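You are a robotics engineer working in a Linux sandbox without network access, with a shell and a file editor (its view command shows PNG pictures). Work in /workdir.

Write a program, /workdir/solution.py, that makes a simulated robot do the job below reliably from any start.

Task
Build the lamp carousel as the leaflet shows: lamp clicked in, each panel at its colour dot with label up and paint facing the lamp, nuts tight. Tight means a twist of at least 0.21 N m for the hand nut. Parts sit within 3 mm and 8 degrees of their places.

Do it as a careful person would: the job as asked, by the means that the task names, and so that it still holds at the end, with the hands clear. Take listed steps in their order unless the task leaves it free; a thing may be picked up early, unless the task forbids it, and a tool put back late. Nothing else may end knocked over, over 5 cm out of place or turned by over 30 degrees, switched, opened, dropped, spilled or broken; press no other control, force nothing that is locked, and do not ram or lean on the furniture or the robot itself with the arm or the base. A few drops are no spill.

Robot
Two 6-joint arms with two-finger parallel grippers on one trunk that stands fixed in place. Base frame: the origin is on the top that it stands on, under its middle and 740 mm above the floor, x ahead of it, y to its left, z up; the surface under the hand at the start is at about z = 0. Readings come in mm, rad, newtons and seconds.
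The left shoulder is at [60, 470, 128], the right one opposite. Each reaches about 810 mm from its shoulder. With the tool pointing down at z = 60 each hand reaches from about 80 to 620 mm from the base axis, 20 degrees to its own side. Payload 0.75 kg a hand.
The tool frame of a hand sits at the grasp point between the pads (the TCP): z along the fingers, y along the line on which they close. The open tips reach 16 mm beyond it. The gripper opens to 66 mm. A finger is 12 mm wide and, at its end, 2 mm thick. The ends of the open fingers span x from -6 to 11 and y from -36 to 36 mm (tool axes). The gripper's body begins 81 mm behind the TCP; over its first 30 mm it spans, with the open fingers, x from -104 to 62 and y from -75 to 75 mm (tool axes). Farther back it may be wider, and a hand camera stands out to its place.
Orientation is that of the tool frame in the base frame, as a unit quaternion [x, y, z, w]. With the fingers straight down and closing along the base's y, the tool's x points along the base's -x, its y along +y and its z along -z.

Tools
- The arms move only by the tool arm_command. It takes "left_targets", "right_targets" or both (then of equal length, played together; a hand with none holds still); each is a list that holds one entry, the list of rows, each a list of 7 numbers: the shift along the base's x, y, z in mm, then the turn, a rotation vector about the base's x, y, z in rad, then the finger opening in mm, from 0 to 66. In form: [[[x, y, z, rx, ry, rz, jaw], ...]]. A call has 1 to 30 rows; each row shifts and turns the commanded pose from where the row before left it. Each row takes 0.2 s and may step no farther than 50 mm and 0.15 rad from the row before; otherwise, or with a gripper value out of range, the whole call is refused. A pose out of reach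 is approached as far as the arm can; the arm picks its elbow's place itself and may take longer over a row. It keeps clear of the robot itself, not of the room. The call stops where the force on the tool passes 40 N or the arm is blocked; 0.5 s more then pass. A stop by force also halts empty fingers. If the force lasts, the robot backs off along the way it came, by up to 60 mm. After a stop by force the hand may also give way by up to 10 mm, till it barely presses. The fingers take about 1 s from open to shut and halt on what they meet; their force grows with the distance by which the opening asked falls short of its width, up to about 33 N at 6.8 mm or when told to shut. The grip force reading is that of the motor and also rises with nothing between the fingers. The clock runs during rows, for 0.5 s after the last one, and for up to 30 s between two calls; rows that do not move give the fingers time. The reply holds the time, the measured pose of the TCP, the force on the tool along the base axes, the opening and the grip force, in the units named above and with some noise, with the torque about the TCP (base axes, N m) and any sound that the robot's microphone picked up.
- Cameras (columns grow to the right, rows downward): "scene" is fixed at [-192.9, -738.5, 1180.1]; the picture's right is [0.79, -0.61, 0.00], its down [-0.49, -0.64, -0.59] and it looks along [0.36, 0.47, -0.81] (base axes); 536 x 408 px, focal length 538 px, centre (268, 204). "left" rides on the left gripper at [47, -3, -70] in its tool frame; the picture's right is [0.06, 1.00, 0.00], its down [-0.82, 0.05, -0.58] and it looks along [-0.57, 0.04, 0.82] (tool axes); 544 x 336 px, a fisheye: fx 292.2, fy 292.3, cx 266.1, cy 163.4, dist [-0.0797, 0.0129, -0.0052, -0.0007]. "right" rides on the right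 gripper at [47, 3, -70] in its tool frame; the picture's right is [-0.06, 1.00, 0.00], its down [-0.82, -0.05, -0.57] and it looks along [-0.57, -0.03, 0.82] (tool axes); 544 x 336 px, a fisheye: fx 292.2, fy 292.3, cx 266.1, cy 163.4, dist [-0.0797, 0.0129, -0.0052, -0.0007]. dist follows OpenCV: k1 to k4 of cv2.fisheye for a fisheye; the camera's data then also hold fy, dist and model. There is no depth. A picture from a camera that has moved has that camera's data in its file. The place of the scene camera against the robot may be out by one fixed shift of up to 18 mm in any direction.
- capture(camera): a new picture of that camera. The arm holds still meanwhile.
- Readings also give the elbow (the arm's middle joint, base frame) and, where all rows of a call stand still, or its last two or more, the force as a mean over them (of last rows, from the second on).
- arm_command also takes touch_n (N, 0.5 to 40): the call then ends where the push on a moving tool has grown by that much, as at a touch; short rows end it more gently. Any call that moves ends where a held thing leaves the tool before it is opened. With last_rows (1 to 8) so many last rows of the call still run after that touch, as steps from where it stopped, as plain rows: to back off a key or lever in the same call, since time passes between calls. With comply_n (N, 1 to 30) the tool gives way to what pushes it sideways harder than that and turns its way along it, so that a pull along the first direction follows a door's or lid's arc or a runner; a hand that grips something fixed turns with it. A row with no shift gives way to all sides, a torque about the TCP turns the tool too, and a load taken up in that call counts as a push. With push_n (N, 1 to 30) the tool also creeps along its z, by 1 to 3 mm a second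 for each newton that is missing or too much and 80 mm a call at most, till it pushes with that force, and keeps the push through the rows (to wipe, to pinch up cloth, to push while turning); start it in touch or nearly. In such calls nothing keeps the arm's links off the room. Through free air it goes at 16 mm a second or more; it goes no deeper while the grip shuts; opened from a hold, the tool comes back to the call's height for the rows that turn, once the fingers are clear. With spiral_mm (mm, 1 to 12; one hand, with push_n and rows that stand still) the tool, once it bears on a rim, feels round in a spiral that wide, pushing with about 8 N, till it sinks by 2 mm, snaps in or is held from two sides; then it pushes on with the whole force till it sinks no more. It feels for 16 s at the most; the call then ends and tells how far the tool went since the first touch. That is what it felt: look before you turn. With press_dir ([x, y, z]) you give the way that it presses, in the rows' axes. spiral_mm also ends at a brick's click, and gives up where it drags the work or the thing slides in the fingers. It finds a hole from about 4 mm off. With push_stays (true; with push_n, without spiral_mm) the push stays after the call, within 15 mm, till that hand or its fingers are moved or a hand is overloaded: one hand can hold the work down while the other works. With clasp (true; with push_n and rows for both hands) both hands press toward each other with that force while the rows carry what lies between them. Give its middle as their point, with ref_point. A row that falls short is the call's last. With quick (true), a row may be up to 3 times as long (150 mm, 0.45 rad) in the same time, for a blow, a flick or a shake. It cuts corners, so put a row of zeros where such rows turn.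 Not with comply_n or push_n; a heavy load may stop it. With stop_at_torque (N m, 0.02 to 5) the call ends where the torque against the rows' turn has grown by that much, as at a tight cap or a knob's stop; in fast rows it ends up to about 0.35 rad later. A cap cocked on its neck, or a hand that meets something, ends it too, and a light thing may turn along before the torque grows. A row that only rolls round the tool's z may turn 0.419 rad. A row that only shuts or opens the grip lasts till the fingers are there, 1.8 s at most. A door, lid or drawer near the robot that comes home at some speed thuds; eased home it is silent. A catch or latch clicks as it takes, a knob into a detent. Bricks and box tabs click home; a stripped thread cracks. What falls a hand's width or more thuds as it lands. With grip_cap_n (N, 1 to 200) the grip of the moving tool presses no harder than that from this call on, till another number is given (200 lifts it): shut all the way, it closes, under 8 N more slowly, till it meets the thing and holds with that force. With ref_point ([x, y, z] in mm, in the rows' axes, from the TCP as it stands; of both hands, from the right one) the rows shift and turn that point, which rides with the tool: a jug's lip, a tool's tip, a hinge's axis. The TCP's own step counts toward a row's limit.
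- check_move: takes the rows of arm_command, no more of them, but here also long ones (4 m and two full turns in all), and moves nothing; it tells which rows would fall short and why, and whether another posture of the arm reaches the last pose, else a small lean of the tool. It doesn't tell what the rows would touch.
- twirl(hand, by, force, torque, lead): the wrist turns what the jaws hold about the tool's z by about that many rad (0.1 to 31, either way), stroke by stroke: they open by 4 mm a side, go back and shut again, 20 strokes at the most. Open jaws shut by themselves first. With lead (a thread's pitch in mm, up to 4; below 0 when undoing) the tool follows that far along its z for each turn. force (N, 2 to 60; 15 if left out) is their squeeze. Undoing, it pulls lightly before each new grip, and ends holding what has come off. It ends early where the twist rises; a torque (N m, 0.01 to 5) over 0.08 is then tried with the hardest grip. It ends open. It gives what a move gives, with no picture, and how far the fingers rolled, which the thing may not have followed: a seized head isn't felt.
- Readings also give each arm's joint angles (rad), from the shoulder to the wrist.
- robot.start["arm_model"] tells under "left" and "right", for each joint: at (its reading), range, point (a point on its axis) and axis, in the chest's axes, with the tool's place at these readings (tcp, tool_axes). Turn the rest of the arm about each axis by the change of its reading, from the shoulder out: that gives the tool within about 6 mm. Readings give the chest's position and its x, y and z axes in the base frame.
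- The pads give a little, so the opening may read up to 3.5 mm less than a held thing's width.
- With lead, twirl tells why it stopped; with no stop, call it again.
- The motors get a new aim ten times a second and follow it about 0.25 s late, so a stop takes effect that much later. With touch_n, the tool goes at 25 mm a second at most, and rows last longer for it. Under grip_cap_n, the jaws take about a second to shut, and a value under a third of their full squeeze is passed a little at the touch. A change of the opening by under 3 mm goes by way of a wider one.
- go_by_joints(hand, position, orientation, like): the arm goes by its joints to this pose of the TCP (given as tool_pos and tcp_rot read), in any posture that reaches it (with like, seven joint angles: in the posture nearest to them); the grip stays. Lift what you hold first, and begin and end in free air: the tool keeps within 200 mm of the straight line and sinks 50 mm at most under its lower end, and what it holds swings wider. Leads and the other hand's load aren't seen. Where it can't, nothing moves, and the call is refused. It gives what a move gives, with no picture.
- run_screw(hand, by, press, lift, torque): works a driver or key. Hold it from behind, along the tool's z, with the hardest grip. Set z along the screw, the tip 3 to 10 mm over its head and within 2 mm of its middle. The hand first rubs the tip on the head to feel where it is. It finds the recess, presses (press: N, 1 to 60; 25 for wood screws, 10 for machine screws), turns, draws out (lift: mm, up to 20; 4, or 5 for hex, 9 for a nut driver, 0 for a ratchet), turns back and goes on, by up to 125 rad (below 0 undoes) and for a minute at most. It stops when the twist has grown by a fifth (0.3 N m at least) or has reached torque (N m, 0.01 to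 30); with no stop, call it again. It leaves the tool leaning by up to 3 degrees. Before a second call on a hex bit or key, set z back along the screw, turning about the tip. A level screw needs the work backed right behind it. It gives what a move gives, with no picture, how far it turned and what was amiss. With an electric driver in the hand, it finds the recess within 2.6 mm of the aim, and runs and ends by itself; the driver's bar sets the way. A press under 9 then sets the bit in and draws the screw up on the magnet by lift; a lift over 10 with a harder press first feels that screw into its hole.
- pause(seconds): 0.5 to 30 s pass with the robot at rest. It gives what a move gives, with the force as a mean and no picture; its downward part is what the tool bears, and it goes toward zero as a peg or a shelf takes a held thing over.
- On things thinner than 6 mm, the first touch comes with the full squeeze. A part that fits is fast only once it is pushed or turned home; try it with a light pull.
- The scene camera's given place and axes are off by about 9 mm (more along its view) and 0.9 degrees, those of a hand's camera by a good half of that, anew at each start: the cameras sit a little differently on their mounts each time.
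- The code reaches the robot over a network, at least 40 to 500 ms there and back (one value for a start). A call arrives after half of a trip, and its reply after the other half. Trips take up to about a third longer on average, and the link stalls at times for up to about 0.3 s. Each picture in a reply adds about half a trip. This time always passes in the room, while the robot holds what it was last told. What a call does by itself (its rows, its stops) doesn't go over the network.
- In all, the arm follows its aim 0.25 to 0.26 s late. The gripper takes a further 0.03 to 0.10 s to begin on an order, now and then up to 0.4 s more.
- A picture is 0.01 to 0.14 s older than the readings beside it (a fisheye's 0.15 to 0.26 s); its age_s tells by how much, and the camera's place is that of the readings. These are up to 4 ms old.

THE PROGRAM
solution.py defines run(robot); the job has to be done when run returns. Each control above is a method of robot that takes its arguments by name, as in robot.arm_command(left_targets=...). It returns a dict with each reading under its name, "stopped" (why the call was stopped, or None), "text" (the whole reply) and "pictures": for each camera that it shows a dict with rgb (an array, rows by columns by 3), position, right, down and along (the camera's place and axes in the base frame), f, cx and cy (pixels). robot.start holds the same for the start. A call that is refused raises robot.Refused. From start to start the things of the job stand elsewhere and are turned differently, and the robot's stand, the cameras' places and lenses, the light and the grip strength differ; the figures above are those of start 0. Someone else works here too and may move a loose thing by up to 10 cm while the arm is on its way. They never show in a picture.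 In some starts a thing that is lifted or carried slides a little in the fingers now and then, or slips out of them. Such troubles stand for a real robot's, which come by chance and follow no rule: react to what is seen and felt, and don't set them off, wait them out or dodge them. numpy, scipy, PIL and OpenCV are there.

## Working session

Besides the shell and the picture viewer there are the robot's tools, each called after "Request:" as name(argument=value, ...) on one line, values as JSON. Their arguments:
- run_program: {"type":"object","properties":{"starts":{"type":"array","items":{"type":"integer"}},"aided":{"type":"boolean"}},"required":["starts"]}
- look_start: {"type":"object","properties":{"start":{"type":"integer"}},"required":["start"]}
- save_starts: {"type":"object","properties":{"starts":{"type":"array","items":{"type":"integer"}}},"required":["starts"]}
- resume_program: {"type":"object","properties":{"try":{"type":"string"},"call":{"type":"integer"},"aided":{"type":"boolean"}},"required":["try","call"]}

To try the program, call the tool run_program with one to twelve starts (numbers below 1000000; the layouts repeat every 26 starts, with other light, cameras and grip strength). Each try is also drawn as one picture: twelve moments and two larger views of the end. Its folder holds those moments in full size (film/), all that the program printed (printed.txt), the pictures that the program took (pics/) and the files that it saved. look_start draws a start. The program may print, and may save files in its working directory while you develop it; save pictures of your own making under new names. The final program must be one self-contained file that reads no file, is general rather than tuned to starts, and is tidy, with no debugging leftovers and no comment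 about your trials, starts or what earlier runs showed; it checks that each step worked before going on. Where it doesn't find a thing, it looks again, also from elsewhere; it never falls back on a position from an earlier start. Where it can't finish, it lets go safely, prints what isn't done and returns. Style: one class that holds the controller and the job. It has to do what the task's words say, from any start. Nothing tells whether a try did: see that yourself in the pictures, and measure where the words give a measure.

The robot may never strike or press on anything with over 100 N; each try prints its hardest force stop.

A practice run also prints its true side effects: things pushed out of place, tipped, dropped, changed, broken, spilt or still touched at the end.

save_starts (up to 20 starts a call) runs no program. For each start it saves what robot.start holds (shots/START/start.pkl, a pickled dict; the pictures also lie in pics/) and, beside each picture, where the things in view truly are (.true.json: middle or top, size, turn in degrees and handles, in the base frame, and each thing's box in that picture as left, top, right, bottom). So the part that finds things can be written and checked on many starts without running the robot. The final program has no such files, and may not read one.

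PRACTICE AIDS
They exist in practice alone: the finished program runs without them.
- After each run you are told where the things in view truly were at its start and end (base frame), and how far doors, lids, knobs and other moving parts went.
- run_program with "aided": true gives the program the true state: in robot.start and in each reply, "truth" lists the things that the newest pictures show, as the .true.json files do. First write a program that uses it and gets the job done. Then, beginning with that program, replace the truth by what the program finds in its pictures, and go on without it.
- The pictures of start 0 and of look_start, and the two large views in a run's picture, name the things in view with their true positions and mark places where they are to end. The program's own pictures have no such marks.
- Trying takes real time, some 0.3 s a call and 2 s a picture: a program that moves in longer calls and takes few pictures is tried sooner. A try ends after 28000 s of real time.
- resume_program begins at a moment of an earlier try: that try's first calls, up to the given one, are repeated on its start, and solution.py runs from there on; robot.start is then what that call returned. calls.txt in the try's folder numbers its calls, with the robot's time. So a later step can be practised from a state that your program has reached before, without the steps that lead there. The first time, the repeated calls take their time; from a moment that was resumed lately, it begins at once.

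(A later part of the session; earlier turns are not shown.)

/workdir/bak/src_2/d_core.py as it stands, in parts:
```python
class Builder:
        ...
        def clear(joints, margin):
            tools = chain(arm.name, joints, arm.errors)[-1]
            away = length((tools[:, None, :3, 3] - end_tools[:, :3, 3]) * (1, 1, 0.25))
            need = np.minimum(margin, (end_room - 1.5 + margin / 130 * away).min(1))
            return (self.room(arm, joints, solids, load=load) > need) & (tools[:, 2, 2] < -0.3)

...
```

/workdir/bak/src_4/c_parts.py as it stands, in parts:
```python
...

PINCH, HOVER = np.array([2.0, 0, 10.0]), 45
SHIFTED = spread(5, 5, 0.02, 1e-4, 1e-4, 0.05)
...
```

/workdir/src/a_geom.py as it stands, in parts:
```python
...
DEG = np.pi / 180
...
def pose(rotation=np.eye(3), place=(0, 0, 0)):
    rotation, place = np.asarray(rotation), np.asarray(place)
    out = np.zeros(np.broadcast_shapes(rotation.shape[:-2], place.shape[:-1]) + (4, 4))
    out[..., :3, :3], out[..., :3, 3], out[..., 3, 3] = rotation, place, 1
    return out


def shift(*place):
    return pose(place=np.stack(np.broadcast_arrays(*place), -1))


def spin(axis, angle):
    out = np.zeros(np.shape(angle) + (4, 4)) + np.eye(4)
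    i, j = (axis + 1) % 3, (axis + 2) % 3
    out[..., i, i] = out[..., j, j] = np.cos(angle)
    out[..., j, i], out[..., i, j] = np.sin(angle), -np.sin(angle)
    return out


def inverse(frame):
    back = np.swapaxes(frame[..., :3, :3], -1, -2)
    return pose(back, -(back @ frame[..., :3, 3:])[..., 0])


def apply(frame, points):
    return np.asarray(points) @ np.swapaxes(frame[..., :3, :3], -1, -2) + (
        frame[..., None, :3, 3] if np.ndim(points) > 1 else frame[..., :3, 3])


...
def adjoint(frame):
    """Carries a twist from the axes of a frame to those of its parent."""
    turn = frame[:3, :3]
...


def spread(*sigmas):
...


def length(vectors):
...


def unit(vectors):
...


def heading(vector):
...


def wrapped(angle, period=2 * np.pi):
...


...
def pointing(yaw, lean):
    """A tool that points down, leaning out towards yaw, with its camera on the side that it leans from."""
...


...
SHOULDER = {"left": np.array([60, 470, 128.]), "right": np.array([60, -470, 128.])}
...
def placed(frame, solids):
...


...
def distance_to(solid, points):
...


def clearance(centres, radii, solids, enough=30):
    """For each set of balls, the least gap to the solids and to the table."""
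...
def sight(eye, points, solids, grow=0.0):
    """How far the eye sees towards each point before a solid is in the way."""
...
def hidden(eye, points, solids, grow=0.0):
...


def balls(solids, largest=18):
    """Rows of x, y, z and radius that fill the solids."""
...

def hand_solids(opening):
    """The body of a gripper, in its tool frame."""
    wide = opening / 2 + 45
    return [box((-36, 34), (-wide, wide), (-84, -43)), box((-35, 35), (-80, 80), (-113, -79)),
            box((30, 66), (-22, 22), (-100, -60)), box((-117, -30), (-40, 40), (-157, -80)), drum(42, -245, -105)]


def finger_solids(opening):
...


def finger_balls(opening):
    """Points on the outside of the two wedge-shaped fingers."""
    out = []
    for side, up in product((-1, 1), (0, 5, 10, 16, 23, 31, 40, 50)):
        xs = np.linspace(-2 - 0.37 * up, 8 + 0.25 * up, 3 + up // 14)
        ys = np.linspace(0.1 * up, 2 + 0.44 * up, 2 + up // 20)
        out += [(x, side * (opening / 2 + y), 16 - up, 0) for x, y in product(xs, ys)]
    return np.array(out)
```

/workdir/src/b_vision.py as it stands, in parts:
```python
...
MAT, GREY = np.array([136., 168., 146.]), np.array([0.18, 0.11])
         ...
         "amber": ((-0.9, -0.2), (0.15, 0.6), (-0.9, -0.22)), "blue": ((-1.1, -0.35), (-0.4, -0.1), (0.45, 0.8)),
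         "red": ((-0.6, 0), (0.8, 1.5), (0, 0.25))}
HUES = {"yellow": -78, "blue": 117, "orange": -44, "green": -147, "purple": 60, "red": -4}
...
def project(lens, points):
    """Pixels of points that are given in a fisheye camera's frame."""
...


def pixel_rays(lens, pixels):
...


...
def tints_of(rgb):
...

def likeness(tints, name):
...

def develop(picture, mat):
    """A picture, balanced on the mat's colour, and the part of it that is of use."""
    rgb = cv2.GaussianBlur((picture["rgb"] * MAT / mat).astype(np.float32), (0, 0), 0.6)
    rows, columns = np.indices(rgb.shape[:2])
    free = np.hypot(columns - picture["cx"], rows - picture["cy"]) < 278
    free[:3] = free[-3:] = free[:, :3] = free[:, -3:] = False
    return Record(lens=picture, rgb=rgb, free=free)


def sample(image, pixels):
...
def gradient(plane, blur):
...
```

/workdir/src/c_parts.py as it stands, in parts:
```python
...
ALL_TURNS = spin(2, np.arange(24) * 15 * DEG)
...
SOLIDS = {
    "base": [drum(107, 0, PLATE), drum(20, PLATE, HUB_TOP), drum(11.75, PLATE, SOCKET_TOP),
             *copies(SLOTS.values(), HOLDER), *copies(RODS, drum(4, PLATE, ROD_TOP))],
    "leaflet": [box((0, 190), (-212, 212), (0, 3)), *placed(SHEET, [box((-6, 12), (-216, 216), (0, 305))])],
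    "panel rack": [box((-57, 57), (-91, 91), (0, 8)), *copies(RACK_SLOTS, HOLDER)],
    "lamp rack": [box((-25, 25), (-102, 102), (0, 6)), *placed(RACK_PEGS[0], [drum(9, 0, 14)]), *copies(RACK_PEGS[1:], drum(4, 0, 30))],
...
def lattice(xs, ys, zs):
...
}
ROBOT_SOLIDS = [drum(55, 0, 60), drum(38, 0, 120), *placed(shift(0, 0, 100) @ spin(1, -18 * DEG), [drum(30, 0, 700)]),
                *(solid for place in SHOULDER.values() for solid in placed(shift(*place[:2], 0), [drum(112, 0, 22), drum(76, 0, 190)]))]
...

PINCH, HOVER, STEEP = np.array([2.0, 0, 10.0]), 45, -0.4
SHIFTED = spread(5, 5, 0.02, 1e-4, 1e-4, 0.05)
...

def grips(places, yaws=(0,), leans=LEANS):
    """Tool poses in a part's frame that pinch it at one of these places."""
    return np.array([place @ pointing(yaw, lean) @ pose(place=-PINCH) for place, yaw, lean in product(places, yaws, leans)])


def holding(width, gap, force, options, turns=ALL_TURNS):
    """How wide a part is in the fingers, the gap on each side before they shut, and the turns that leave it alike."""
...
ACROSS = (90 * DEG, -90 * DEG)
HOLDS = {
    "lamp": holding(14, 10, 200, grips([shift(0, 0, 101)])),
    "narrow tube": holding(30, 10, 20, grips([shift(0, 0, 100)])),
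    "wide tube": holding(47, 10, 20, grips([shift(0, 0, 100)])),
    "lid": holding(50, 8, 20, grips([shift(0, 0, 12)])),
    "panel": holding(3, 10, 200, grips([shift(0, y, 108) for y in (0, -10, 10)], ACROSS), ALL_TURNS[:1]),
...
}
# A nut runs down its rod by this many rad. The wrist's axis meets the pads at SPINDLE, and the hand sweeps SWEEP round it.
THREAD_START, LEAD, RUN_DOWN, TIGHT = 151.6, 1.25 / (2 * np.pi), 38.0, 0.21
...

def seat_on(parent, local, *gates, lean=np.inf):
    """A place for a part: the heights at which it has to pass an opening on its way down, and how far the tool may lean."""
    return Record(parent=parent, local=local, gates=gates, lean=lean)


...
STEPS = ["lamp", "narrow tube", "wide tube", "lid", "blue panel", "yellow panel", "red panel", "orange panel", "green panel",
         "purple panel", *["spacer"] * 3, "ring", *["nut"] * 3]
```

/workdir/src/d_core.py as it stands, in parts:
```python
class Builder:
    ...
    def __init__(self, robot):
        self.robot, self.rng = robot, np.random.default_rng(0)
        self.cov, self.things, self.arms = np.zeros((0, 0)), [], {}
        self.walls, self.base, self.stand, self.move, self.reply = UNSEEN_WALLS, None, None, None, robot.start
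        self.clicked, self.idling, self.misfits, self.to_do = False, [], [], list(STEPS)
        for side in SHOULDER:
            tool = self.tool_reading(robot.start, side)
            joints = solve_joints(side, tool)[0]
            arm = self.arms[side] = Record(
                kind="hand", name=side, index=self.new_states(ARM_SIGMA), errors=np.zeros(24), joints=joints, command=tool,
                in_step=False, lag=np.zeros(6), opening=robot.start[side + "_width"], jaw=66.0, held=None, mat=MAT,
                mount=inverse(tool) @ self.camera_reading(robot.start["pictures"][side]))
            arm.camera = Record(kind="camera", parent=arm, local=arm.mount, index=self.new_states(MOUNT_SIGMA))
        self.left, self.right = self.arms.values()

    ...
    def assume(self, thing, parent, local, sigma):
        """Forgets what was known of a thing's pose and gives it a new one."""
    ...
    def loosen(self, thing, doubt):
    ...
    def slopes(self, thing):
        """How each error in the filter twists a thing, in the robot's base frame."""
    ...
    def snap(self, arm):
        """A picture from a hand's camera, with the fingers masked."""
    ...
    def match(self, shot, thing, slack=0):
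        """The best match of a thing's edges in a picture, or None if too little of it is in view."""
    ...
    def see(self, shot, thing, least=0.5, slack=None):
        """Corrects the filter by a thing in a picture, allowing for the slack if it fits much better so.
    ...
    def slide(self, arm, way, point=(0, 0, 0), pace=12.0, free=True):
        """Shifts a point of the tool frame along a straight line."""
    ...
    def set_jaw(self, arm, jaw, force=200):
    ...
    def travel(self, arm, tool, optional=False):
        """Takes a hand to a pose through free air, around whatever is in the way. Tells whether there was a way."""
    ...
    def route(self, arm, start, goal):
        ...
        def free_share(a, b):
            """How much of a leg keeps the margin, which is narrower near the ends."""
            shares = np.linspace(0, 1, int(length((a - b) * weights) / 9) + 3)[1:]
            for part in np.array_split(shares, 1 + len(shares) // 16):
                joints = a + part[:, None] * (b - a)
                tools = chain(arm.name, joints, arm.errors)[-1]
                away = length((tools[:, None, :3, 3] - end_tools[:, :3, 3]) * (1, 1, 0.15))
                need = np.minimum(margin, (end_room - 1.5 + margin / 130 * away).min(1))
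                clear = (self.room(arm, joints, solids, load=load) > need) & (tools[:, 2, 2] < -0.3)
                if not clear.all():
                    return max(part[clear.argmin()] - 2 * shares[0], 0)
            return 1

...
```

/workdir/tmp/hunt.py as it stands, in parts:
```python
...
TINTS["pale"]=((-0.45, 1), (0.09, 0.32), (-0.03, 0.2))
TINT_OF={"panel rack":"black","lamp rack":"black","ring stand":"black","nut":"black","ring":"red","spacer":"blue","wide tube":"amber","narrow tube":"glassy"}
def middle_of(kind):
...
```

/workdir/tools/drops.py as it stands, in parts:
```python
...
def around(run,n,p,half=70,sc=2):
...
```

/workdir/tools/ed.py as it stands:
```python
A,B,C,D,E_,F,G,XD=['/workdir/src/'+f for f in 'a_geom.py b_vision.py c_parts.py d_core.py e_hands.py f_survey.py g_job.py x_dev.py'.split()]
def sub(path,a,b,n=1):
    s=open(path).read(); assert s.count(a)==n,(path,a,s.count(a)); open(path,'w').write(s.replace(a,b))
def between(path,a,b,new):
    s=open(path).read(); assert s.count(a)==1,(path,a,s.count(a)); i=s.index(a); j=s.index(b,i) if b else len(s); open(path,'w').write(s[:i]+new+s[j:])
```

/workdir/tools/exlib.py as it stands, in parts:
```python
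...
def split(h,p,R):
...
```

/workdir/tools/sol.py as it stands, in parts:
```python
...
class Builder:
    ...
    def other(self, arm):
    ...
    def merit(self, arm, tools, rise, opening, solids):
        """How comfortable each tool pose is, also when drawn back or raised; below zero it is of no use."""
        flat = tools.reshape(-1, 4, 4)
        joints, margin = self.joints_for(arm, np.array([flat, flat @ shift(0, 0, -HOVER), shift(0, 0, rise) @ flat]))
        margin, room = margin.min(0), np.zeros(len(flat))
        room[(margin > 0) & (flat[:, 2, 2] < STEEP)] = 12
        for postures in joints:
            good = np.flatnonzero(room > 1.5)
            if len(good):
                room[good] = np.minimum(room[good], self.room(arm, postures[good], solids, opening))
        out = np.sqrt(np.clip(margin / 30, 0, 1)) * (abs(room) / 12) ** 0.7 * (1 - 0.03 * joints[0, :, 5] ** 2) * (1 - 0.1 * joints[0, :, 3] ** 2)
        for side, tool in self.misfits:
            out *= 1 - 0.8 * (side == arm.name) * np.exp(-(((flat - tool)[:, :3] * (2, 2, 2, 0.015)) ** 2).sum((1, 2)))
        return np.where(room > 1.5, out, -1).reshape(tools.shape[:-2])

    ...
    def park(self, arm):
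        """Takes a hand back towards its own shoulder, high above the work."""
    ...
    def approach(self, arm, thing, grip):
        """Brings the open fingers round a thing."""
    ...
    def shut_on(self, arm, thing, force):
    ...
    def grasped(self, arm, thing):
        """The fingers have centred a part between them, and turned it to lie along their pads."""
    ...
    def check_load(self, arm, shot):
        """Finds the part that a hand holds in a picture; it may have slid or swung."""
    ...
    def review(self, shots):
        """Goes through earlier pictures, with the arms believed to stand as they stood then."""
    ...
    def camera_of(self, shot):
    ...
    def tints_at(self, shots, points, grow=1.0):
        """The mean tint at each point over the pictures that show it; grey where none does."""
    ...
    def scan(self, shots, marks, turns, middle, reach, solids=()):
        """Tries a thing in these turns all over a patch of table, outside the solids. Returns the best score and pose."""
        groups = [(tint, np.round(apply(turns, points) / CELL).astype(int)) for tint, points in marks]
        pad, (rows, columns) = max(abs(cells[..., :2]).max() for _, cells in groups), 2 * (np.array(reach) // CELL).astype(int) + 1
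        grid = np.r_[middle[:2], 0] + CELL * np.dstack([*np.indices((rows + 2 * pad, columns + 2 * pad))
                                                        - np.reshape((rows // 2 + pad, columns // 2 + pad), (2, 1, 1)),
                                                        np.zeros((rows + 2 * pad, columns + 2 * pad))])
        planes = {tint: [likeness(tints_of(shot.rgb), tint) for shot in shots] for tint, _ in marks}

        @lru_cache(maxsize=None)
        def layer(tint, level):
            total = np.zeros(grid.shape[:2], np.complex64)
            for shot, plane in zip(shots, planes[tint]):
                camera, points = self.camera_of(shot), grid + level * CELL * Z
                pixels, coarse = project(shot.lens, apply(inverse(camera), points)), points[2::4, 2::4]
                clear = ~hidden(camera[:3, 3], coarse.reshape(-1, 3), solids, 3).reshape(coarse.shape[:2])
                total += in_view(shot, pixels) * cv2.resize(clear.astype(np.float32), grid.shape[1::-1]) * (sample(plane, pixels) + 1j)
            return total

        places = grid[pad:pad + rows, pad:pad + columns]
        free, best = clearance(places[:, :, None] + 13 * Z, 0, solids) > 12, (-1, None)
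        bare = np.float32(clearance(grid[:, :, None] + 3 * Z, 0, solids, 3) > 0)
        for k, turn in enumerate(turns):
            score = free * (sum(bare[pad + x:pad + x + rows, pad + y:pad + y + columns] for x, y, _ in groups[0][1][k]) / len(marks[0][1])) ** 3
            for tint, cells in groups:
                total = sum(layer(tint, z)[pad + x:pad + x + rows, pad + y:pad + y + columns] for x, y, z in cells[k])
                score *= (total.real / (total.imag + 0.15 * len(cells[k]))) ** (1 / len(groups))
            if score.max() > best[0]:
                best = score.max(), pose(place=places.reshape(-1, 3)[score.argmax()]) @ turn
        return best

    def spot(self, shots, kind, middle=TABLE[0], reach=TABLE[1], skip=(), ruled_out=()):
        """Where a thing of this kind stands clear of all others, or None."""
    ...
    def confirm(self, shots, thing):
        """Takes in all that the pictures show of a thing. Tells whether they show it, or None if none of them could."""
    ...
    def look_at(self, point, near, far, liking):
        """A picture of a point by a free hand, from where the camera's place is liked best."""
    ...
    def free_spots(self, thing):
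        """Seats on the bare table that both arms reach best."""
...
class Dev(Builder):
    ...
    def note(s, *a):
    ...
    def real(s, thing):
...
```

```bash
cd /workdir; cat > src/g_fallen.py <<'E'

    # ------------------------------------------------------------ finding a part that has fallen

    def traces(self, shot, thing):
        """For each pixel: whether it shows the part's tint or paint, the grain there, and how far the view is free."""
        camera, tints, own = self.camera_of(shot), tints_of(shot.rgb), TINT_OF[thing.kind]
        rows, columns = np.indices(shot.free.shape)[:, 1::3, 1::3]
        points = apply(camera, pixel_rays(shot.lens, np.c_[columns.ravel(), rows.ravel()]))

        def depth(tints_that_count):
            skip = [each for each in self.things if TINT_OF[each.kind] not in tints_that_count]
            found = sight(camera[:3, 3], points, ROBOT_SOLIDS + self.solids((thing, shot.arm, *skip), cameras=True), 2)
            return cv2.resize(np.minimum(found, 1e4).reshape(rows.shape), shot.free.shape[::-1], interpolation=cv2.INTER_NEAREST)

        explained = np.dstack([depth((own, "motley")), depth(("red", "amber", "blue", "motley"))]) < 1e4
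        likeness_of_both = np.dstack([likeness(tints, own), paint_likeness(tints, thing.name)])
        grain = sum(gradient(plane, 1.0) ** 2 for plane in cv2.split(shot.rgb))
        grain = cv2.GaussianBlur(np.dstack([grain.real, grain.imag]) / (abs(grain) + 1)[..., None], (0, 0), 1.5)
        signs = np.dstack([np.minimum(2 * likeness_of_both - 1, np.where(explained, 0.05, 1)), grain])
        return np.dstack([signs * shot.free[..., None], depth(TINT_OF.values())]).astype(np.float32)

    def likely_poses(self, shots, thing, place):
        """The few poses near a place in which a part best explains what the pictures show and nothing else accounts for."""
        views, flat = [(shot.lens, self.camera_of(shot), self.traces(shot, thing)) for shot in shots], thing.kind == "panel"
        others, middle = ROBOT_SOLIDS + self.solids((thing, self.left, self.right), cameras=True), shift(0, 0, MIDDLE[thing.kind])
        skin, normals, halo = surface_points(placed(inverse(middle), SOLIDS[thing.kind]), self.rng)
        probes, cuts = np.vstack([skin, halo, PANEL_BORDER if flat else skin[::2]]), np.cumsum([len(skin), len(halo)])
        painted, mirror = flat & (normals[:, 0] < -0.5) & (skin[:, 2] < 40), flat & (normals[:, 0] > 0.5)

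        def signs(points):
            for lens, camera, maps in views:
                local = apply(inverse(camera), points).astype(np.float32)
                pixels = project(lens, local)
                found = sample(maps, pixels)
                yield camera[:3, 3], pixels, found[..., :4] * (length(local) < found[..., 4] + 6)[..., None]

        def score(frames):
            points, outward, total = apply(frames, probes), normals @ np.swapaxes(frames[:, :3, :3], 1, 2), 0
            for eye, pixels, found in signs(points):
                way, (on, around, border) = unit(eye - frames[:, :3, 3]), np.split(found, cuts, 1)
                front = np.maximum(outward @ way[:, :, None], 0)[..., 0]
                # The back of a panel is a mirror, and only pale where it shows the ceiling.
                trust = np.where(mirror, np.clip(0.15 + 2 * front * outward[..., 2] - way[:, 2:], 0.05, 0.5), 1)
                spill = np.maximum(around[..., :1 + flat].max(2), 0).mean(1, keepdims=True)
                total += 4 * (front * (np.where(painted, 1.5 * on[..., 1], on[..., 0]) * trust - 0.6 * spill)).mean(1)
                if flat:
                    along = unit(np.roll(pixels[:, cuts[1]:], -1, 1) - pixels[:, cuts[1]:]) @ (1, -1j)
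                    total -= 2 * (border[..., 2:] @ (1, 1j) * along ** 2).real.mean(1)
            afloat, far = abs(clearance(points[:, cuts[1]:], 0, others, 12) - 2), length(frames[:, :2, 3] - place[:2])
            return total / len(views) - 0.04 * np.maximum(afloat - 3, 0) - 0.003 * np.clip(far - 90, 0, 100)

        spots = place * (1, 1, 0) + self.rng.uniform(-1, 1, (300, 300, 3)) ** (1, 1, 2) * (240, 240, 140)
        promise = np.maximum(1 + sum(found[..., 0] + flat * (found[..., 1] + (found[..., 1] != 0)) for _, _, found in signs(spots)), 0.05)
        promise = (promise ** 2 * np.exp(-(length((spots - place)[..., :2]) / 150) ** 2)).ravel()
        turns = Rotation.random(4000, self.rng).as_matrix()
        turns[::2] = (spin(2, self.rng.uniform(-np.pi, np.pi, 2000)) @ spin(1, self.rng.integers(4, size=2000) * np.pi / 2))[:, :3, :3]
        frames = pose(turns, self.rng.choice(spots.reshape(-1, 3), 4000, p=promise / promise.sum())) @ pose(place=-0.8 * self.rng.choice(skin, 4000))
        frames[:, 2, 3] -= np.minimum(apply(frames, skin)[..., 2].min(1), 0)
        return [frame @ inverse(middle) for frame in climb(score, frames, skin, self.rng)]

    def views_of(self, thing, point, count, near, far):
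        """Pictures of a point from different sides."""
        shots, ways, solids = [], [], self.solids((thing, self.left, self.right), cameras=True)

        def liking(eye):
            way = unit(eye - point)
            return min([0.7, *(length(way - other) for other in ways)]) + 0.8 * way[2] - hidden(eye, point[None], solids)[0]

        for _ in range(count):
            shots.append(self.look_at(point, near, far, liking))
            ways.append(unit(self.camera_of(shots[-1])[:3, 3] - point))
            for each in self.things:
                if each.kind in ("base", "panel rack", "lamp rack"):
                    self.see(shots[-1], each)
        return shots

    def hunt(self, shots, thing, place):
        """Looks round a place for a part that may lie in any way. Tells whether it was found."""
        shots[:0] = self.views_of(thing, place * (1, 1, 0) + 30 * Z, 4, 280, 380)
        seat = thing.seat
        for frame in [self.frame(seat.parent) @ seat.local, *self.likely_poses(shots, thing, place)]:
            self.assume(thing, None, frame, np.zeros(6))
            self.loosen(thing, tumbled(thing.kind, 4, 0.05))
            if self.confirm(shots, thing):
                close = self.views_of(thing, apply(thing.local, MIDDLE[thing.kind] * Z), 3, 150, 230)
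                self.loosen(thing, tumbled(thing.kind, 2, 0.03))
                if self.confirm(close, thing):
                    self.tell_ends(close, thing)
                    self.loosen(thing, tumbled(thing.kind, 1, 0.01))
                    self.confirm(close, thing)
                    gaps = self.gaps_under(thing, shift(0, 0, np.arange(30, 150, 10)) @ thing.local)
                    thing.seat = seat_on(None, thing.local, 30 + 10 * np.argmax(gaps > 4), slack=8)
                    return True
        self.assume(thing, seat.parent, seat.local, (1, 1, 1, 0.01, 0.01, 0.01))
        return False

    def gaps_under(self, thing, frames):
        """How far a part at these poses would be from the table and the other things."""
        points = surface_points(SOLIDS[thing.kind], self.rng, 300)[0]
        return clearance(apply(frames, points), 0.6, self.solids((thing, self.left, self.right)))

    def turn_over(self, thing, flip):
        slopes, thing.local = adjoint(inverse(flip)), thing.local @ flip
        self.cov[thing.index] = slopes @ self.cov[thing.index]
        self.cov[:, thing.index] = self.cov[:, thing.index] @ slopes.T

    def tell_ends(self, shots, thing):
        """Decides which way round a part is, by its paint, its outline or how it rests. Tells whether that is clear."""
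        flips = flips_of(thing.kind)
        frames, scores = self.frame(thing) @ flips, np.zeros(len(flips))
        if thing.kind == "panel":
            for k, frame in enumerate(frames):
                facing_it = [shot for shot in shots if unit(apply(inverse(frame), self.camera_of(shot)[:3, 3]) - 60 * Z)[0] < -0.25]
                tints = self.tints_at(facing_it, apply(frame, lattice([-1.5], (-16, -8, 8, 16), (9, 35, 85, 111))), -0.5)
                rows = paint_likeness(tints.T, thing.name).reshape(4, 4).mean(0)
                scores[k] = min(rows[0], rows[1:3].max()) - rows[3]
        elif thing.kind in ("lamp", "lid", "nut"):
            for k in range(2):
                scores[k] = sum(found.share for shot in self.review(shots) if (found := self.match(shot, thing, tumbled(thing.kind, 1, 0.01))))
                self.turn_over(thing, flips[1])
            self.note("ends by edges", scores, "gaps", self.gaps_under(thing, frames))
            scores -= 0.1 * abs(self.gaps_under(thing, frames)) * (thing.kind != "lamp")
        else:
            scores = frames[:, 2, 2]
        self.note("ends", thing.name, scores)
        self.turn_over(thing, flips[scores.argmax()])
        return scores.max() > 0.4

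    # ------------------------------------------------------------ setting a fallen part right

    def rescue(self, thing, seat):
        """The best grip of any kind on a part as it lies. It should leave the top free for a hand that reaches the seat."""
        moves, solids = [], self.solids((thing, self.left, self.right))
        for arm, hold in product(self.arms.values(), any_holds(thing.kind)):
            tools = self.frame(thing) @ hold.grips
            lever = apply(hold.grips, PINCH)[:, 2] - MIDDLE[thing.kind]
            merit = self.merit(arm, tools @ shift(0, 0, -thing.seat.slack), thing.seat.gates[0], min(hold.opening, hold.width + 12), solids)
            merit *= tools[:, 2, 2] ** 2 * np.exp(-(lever / 60) ** 2) * np.where(lever > 10, 0.4, 1)
            merit *= 1 if self.seat_merit(self.other(arm), thing, seat).max() > 0 else 0.4
            moves.append(Record(merit=merit.max(), arm=arm, hold=hold, grip=hold.grips[merit.argmax()], seat=None))
        return max(moves, key=lambda move: move.merit)

    def check_paint(self, arm):
        """Holds up a panel that had fallen, and has the other hand look where its paint and its label are."""
        thing, side = arm.held, np.sign(SHOULDER[arm.name][1])
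        tools = shift(290, side * 60, 300) @ pointing(-side * self.rng.uniform(0.5, 2, 200), self.rng.uniform(0, 1.3, 200)) @ spin(2, self.rng.uniform(-3, 3, 200))
        for attempt in range(4):
            backs = (tools @ thing.local)[:, :3, 0] * (1 if attempt < 2 else -1)
            merit = self.merit(arm, tools, 0, arm.opening, self.solids((thing, self.left, self.right)))
            self.park(self.other(arm))
            self.travel(arm, tools[np.argmax(np.maximum(merit, 0) * np.maximum(backs @ (0.3, side, -0.3), 0))])
            self.check_load(arm, self.snap(arm))
            middle, face = apply(self.frame(thing), 60 * Z), self.frame(thing)[:3, 0] * (-1 if attempt < 2 else 1)
            shot = self.look_at(middle, 170, 280, lambda eye: unit(eye - middle) @ face + self.rng.uniform(0, 0.1))
            self.see(shot, thing, 0.5, tumbled("panel", 4, 0.05))
            if self.tell_ends([shot], thing):
                return
        raise RuntimeError(f"the paint of the {thing.name} doesn't show")

    def hand_over(self, giver, seats):
        """Has the other hand take a part by a grip that serves one of the seats, or else by one that frees its top."""
        thing, taker, usual = giver.held, self.other(giver), HOLDS[giver.held.kind]
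        if thing.kind in ("narrow tube", "wide tube", "spacer") and apply(inverse(thing.local), PINCH)[2] > MIDDLE[thing.kind]:
            self.turn_over(thing, flips_of(thing.kind)[1])
        worth = np.max([self.seat_merit(taker, thing, seat).max(0) * (0.4 if k else 1) for k, seat in enumerate(seats)], 0)
        offers = [(usual, turn @ grip, value) for turn in usual.turns for grip, value in zip(usual.grips, worth) if value > 0]
        offers += [(hold, grip, 1e-3) for hold in any_holds(thing.kind) for grip in hold.grips if apply(grip, PINCH)[2] < MIDDLE[thing.kind] + 5]
        holds, options, worth = (np.array(column) for column in zip(*offers))
        gaps = hand_gaps(thing.local @ options, usual.opening, hand_solids(giver.opening) + finger_solids(giver.opening))
        worth *= np.clip((gaps - 3) / 12, 0, 1) * self.rng.uniform(0.7, 1, len(worth))
        best = np.argsort(-worth)[:min(60, np.count_nonzero(worth))]
        if not len(best):
            raise RuntimeError(f"the other hand has no room to take the {thing.name}")
        holds, options, worth = holds[best], options[best], worth[best]

        def liking(tools):
            """The taking hand's camera sees best with the table behind the part."""
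            return worth * (1.1 - (tools @ taker.camera.local)[..., 2, 2]) ** 2

        x, y, z, yaw, lean, roll = self.rng.uniform((220, -70, 260, 0.3, 0, -3), (400, 70, 380, 2.6, 1.6, 3), (600, 6)).T
        stands = shift(x, y, z) @ pointing(-np.sign(SHOULDER[giver.name][1]) * yaw, lean) @ spin(2, roll)
        solids = self.solids((thing, self.left, self.right))
        ease = self.merit(giver, stands, 0, giver.opening, solids)
        stands, ease = stands[np.argsort(-ease)[:150]], -np.sort(-ease)[:150]
        tools = (stands @ thing.local)[:, None] @ options
        promise = ease * (self.merit(taker, tools, 0, usual.opening, []) * liking(tools)).max(1)
        self.park(taker)
        for stand in stands[np.argsort(-promise)[:4]]:
            if self.travel(giver, stand, optional=True):
                self.check_load(giver, self.snap(giver))
                tools = self.frame(thing) @ options
                merit = self.merit(taker, tools, 0, usual.opening, self.solids((thing, taker))) * liking(tools)
                self.note("HANDOVER", np.sort(promise)[-1].round(3), merit.max().round(3), "usual" if holds[merit.argmax()] is usual else "free", "giver", stand[:3, 2], "taker", tools[merit.argmax(), :3, 2])
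                if merit.max() > 0:
                    self.move = Record(arm=taker, hold=holds[merit.argmax()], grip=options[merit.argmax()], seat=None)
                    self.approach(thing, self.move)
                    self.shut_on(taker, thing, self.move.hold.force)
                    self.set_jaw(giver, giver.hold.opening)
                    giver.held = None
                    self.grasped(taker, thing)
                    self.slide(giver, -HOVER * self.frame(giver)[:3, 2], PINCH)
                    self.check_load(taker, self.snap(taker))
                    self.park(giver)
                    return
        raise RuntimeError(f"the hands can't pass the {thing.name}")

    def lay_down(self, arm):
        """Lowers whatever a hand holds, in any grip, until it is on a free spot of the table, and lets go."""
        thing, yaws = arm.held, np.arange(8) * np.pi / 4
        depth = max(16, apply(thing.local, surface_points(SOLIDS[thing.kind], self.rng, 300)[0])[:, 2].max())
        tools = np.vstack([spot.local @ shift(0, 0, depth + 30) @ pointing(yaws, 0) for spot in self.free_spots(thing)])
        merit = self.merit(arm, tools, 0, 66, self.solids((thing, arm))) * self.gaps_under(thing, shift(0, 0, -10) @ tools @ thing.local).clip(0)
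        self.travel(arm, tools[merit.argmax()])
        self.slide(arm, -30 * Z, PINCH, 6, False)
        self.set_jaw(arm, arm.hold.opening)
        self.lose(arm)
        self.slide(arm, 35 * Z, PINCH)

    def lose(self, arm):
        """A part has left a hand. Until it is found, the best guess is that it is back where it came from."""
        thing, arm.held = arm.held, None
        self.fell_at = apply(self.frame(thing), MIDDLE[thing.kind] * Z)
        self.assume(thing, thing.seat.parent, thing.seat.local, (1, 1, 1, 0.01, 0.01, 0.01))
E
cat > tmp/e.py <<'E'
from ed import *
sub(A,'''def hand_solids(opening):''','''def surface_points(solids, rng, count=60):
    """Points on the skin of some solids, the normals there, and a third as many points a little way off."""
    def gap(points):
        return np.min([distance_to(solid, points) for solid in solids], 0)

    filling = balls(solids)
    cloud = rng.uniform((filling[:, :3] - filling[:, 3:]).min(0) - 14, (filling[:, :3] + filling[:, 3:]).max(0) + 14, (40000, 3))
    skin = cloud[abs(gap(cloud) + 0.6) < 0.6][:count]
    normals = unit(np.stack([gap(skin + 0.1 * axis) - gap(skin - 0.1 * axis) for axis in np.eye(3)], 1))
    return skin, normals, cloud[gap(cloud) > 9][:count // 3]


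def climb(score, frames, pivots, rng):
    """Nudges many poses towards a higher score, keeping ever fewer. Returns the best three that lie apart."""
    scores = score(frames)
    for step, keep in zip(np.geomspace(25, 3, 60), np.geomspace(400, 20, 60).astype(int)):
        order = np.argsort(-scores)[:800]
        places = frames[order, :3, 3]
        crowd = np.tril(length(places[:, None] - places) < 20, -1).sum(1)
        frames = frames[order[np.argsort(0.004 * crowd - scores[order])[:keep]]]
        nudges = rng.normal(size=(keep * 6, 6)) * rng.uniform(0, 1, (keep * 6, 6)) ** 2 * step * np.repeat([1, 1.2 / length(pivots).max()], 3)
        nudges[::6], about = 0, pose(place=rng.choice(pivots, keep * 6))
        tries = np.repeat(frames, 6, 0) @ about @ pose(Rotation.from_rotvec(nudges[:, 3:]).as_matrix(), nudges[:, :3]) @ inverse(about)
        scores = score(tries).reshape(keep, 6)
        frames, scores = tries[6 * np.arange(keep) + scores.argmax(1)], scores.max(1)
    frames = frames[np.argsort(-scores)]
    return frames[~np.tril(length(frames[:, None, :3, 3] - frames[:, :3, 3]) < 12, -1).any(1)][:3]


def hand_solids(opening):''')
sub(A,'''    return np.array(out)
''','''    return np.array(out)


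def hand_gaps(tools, opening, solids, fingers=True):
    """The least gap between a hand at each of these poses and the solids, with no table."""
    own, aloft = np.vstack([balls(hand_solids(opening))] + [finger_balls(opening)] * fingers), shift(0, 0, 1000)
    return clearance(apply(aloft @ tools, own[:, :3]), own[:, 3], placed(aloft, solids))
''')
sub(B,'''         "red": ((-0.6, 0), (0.8, 1.5), (0, 0.25))}''','''         "red": ((-0.6, 0), (0.8, 1.5), (0, 0.25)), "pale": ((-0.45, 1), (0.09, 0.32), (-0.03, 0.2))}''')
sub(B,'''def develop(''','''def paint_likeness(tints, name):
    colour = np.stack(tints[1:], -1) - GREY
    miss = wrapped(heading(colour) - HUES.get(name.split()[0], 0) * DEG)
    return np.exp(-(miss / 0.4) ** 4) * np.clip((length(colour) - 0.25) / 0.12, 0, 1)


def develop(''')
sub(C,'''ROBOT_SOLIDS = [''','''TINT_OF = {"base": "pale", "leaflet": "motley", "panel rack": "black", "lamp rack": "black", "ring stand": "black", "lamp": "pale",
           "narrow tube": "glassy", "wide tube": "amber", "lid": "pale", "panel": "pale", "spacer": "blue", "ring": "red", "nut": "black"}
MIDDLE = {"lamp": 60, "narrow tube": 57, "wide tube": 57, "lid": 12, "panel": 60, "spacer": 61, "ring": 3, "nut": 10.5}
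PANEL_CORNERS = np.array([(0, -25, -60), (0, 25, -60), (0, 25, 60), (0, -25, 60)])
PANEL_BORDER = np.vstack([np.linspace(PANEL_CORNERS[k - 1], PANEL_CORNERS[k], count, endpoint=False) for k, count in enumerate((10, 5, 10, 5))])


def flips_of(kind):
    """The ways round in which a part looks much the same."""
    flips = shift(0, 0, MIDDLE[kind]) @ spin(0, np.array([0, np.pi])) @ shift(0, 0, -MIDDLE[kind])
    return np.vstack([flips, flips @ spin(2, np.pi)]) if kind == "panel" else flips


def tumbled(kind, aside, turn):
    """Doubt about a part that may lie in any way."""
    about = adjoint(shift(0, 0, MIDDLE[kind]))
    small = 3 if kind in ("lid", "nut") else 1
    return about @ spread(aside, aside, aside, small * turn, small * turn, {"panel": turn, "nut": 0.2, "ring": turn}.get(kind, 1e-4)) @ about.T


ROBOT_SOLIDS = [''')
sub(C,'''# A nut runs down''','''

@lru_cache(maxsize=None)
def any_holds(kind):
    """Every way to pinch a part that keeps it clear of the palm. The lamp is only held by its caps."""
    usual, leans = HOLDS[kind], np.arange(-180, 180, 15) * DEG
    heights = {"lamp": (21, 101), "lid": [12], "nut": [11], "ring": [2]}.get(kind, np.linspace(14, 2 * MIDDLE[kind] - 14, 5))
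    ways = [(usual.width, grips(shift(0, 0, heights), heading(ALL_TURNS[:, :3, 0]), leans))]
    if kind == "panel":
        ways = [(50, grips(shift(0, 0, heights), (0, np.pi), leans)), (3, grips(pose(place=lattice([0], (-13, 0, 13), heights)), ACROSS, leans))]
    elif kind == "ring":
        ways = [(usual.width, usual.grips)]
    return [holding(width, 8, usual.force, options[hand_gaps(options, width, SOLIDS[kind], False) > 8]) for width, options in ways]


# A nut runs down''')
sub(C,'''def seat_on(parent, local, *gates, lean=np.inf):
    """A place for a part: the heights at which it has to pass an opening on its way down, and how far the tool may lean."""
    return Record(parent=parent, local=local, gates=gates, lean=lean)''','''def seat_on(parent, local, *gates, lean=np.inf, slack=0):
    """A place for a part: the heights at which it passes an opening on its way down, and how far the tool may lean.

    Where a part has fallen, the fingertips may meet the table up to slack before they are fully round it.
    """
    return Record(parent=parent, local=local, gates=gates, lean=lean, slack=slack)''')
sub(C,'''PINCH, HOVER, STEEP = np.array([2.0, 0, 10.0]), 45, -0.4''','''PINCH, HOVER = np.array([2.0, 0, 10.0]), 45''')
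sub(C,'''def grips(places,''','''def steepness(tools):
    """Above zero where a tool points down enough. High above the table it may lie level."""
    return np.clip((tools[..., 2, 3] - 240) / 100, -0.4, 0.15) - tools[..., 2, 2]


def grips(places,''')
sub(D,'(tools[:, 2, 2] < -0.3)','(steepness(tools) > -0.1)')
sub(E_,'(flat[:, 2, 2] < STEEP)','(steepness(flat) > 0)')
sub(D,'''        self.clicked, self.idling, self.misfits, self.to_do = False, [], [], list(STEPS)''','''        self.clicked, self.fell_at, self.unseen, self.idling, self.misfits, self.to_do = False, None, 0, [], [], list(STEPS)''')
sub(D,'held=None, mat=MAT,','held=None, hold=None, mat=MAT,')
E
PYTHONPATH=tools python3 tmp/e.py; grep -n "class Builder" src/*; sed -n 1,12p src/d_core.py
```

```text
src/d_core.py:3:class Builder:


class Builder:
    """Keeps track of the arms and the parts, moves the arms, and does the job."""

    def __init__(self, robot):
        self.robot, self.rng = robot, np.random.default_rng(0)
        self.cov, self.things, self.arms = np.zeros((0, 0)), [], {}
        self.walls, self.base, self.stand, self.move, self.reply = UNSEEN_WALLS, None, None, None, robot.start
        self.clicked, self.fell_at, self.unseen, self.idling, self.misfits, self.to_do = False, None, 0, [], [], list(STEPS)
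        for side in SHOULDER:
            tool = self.tool_reading(robot.start, side)
```

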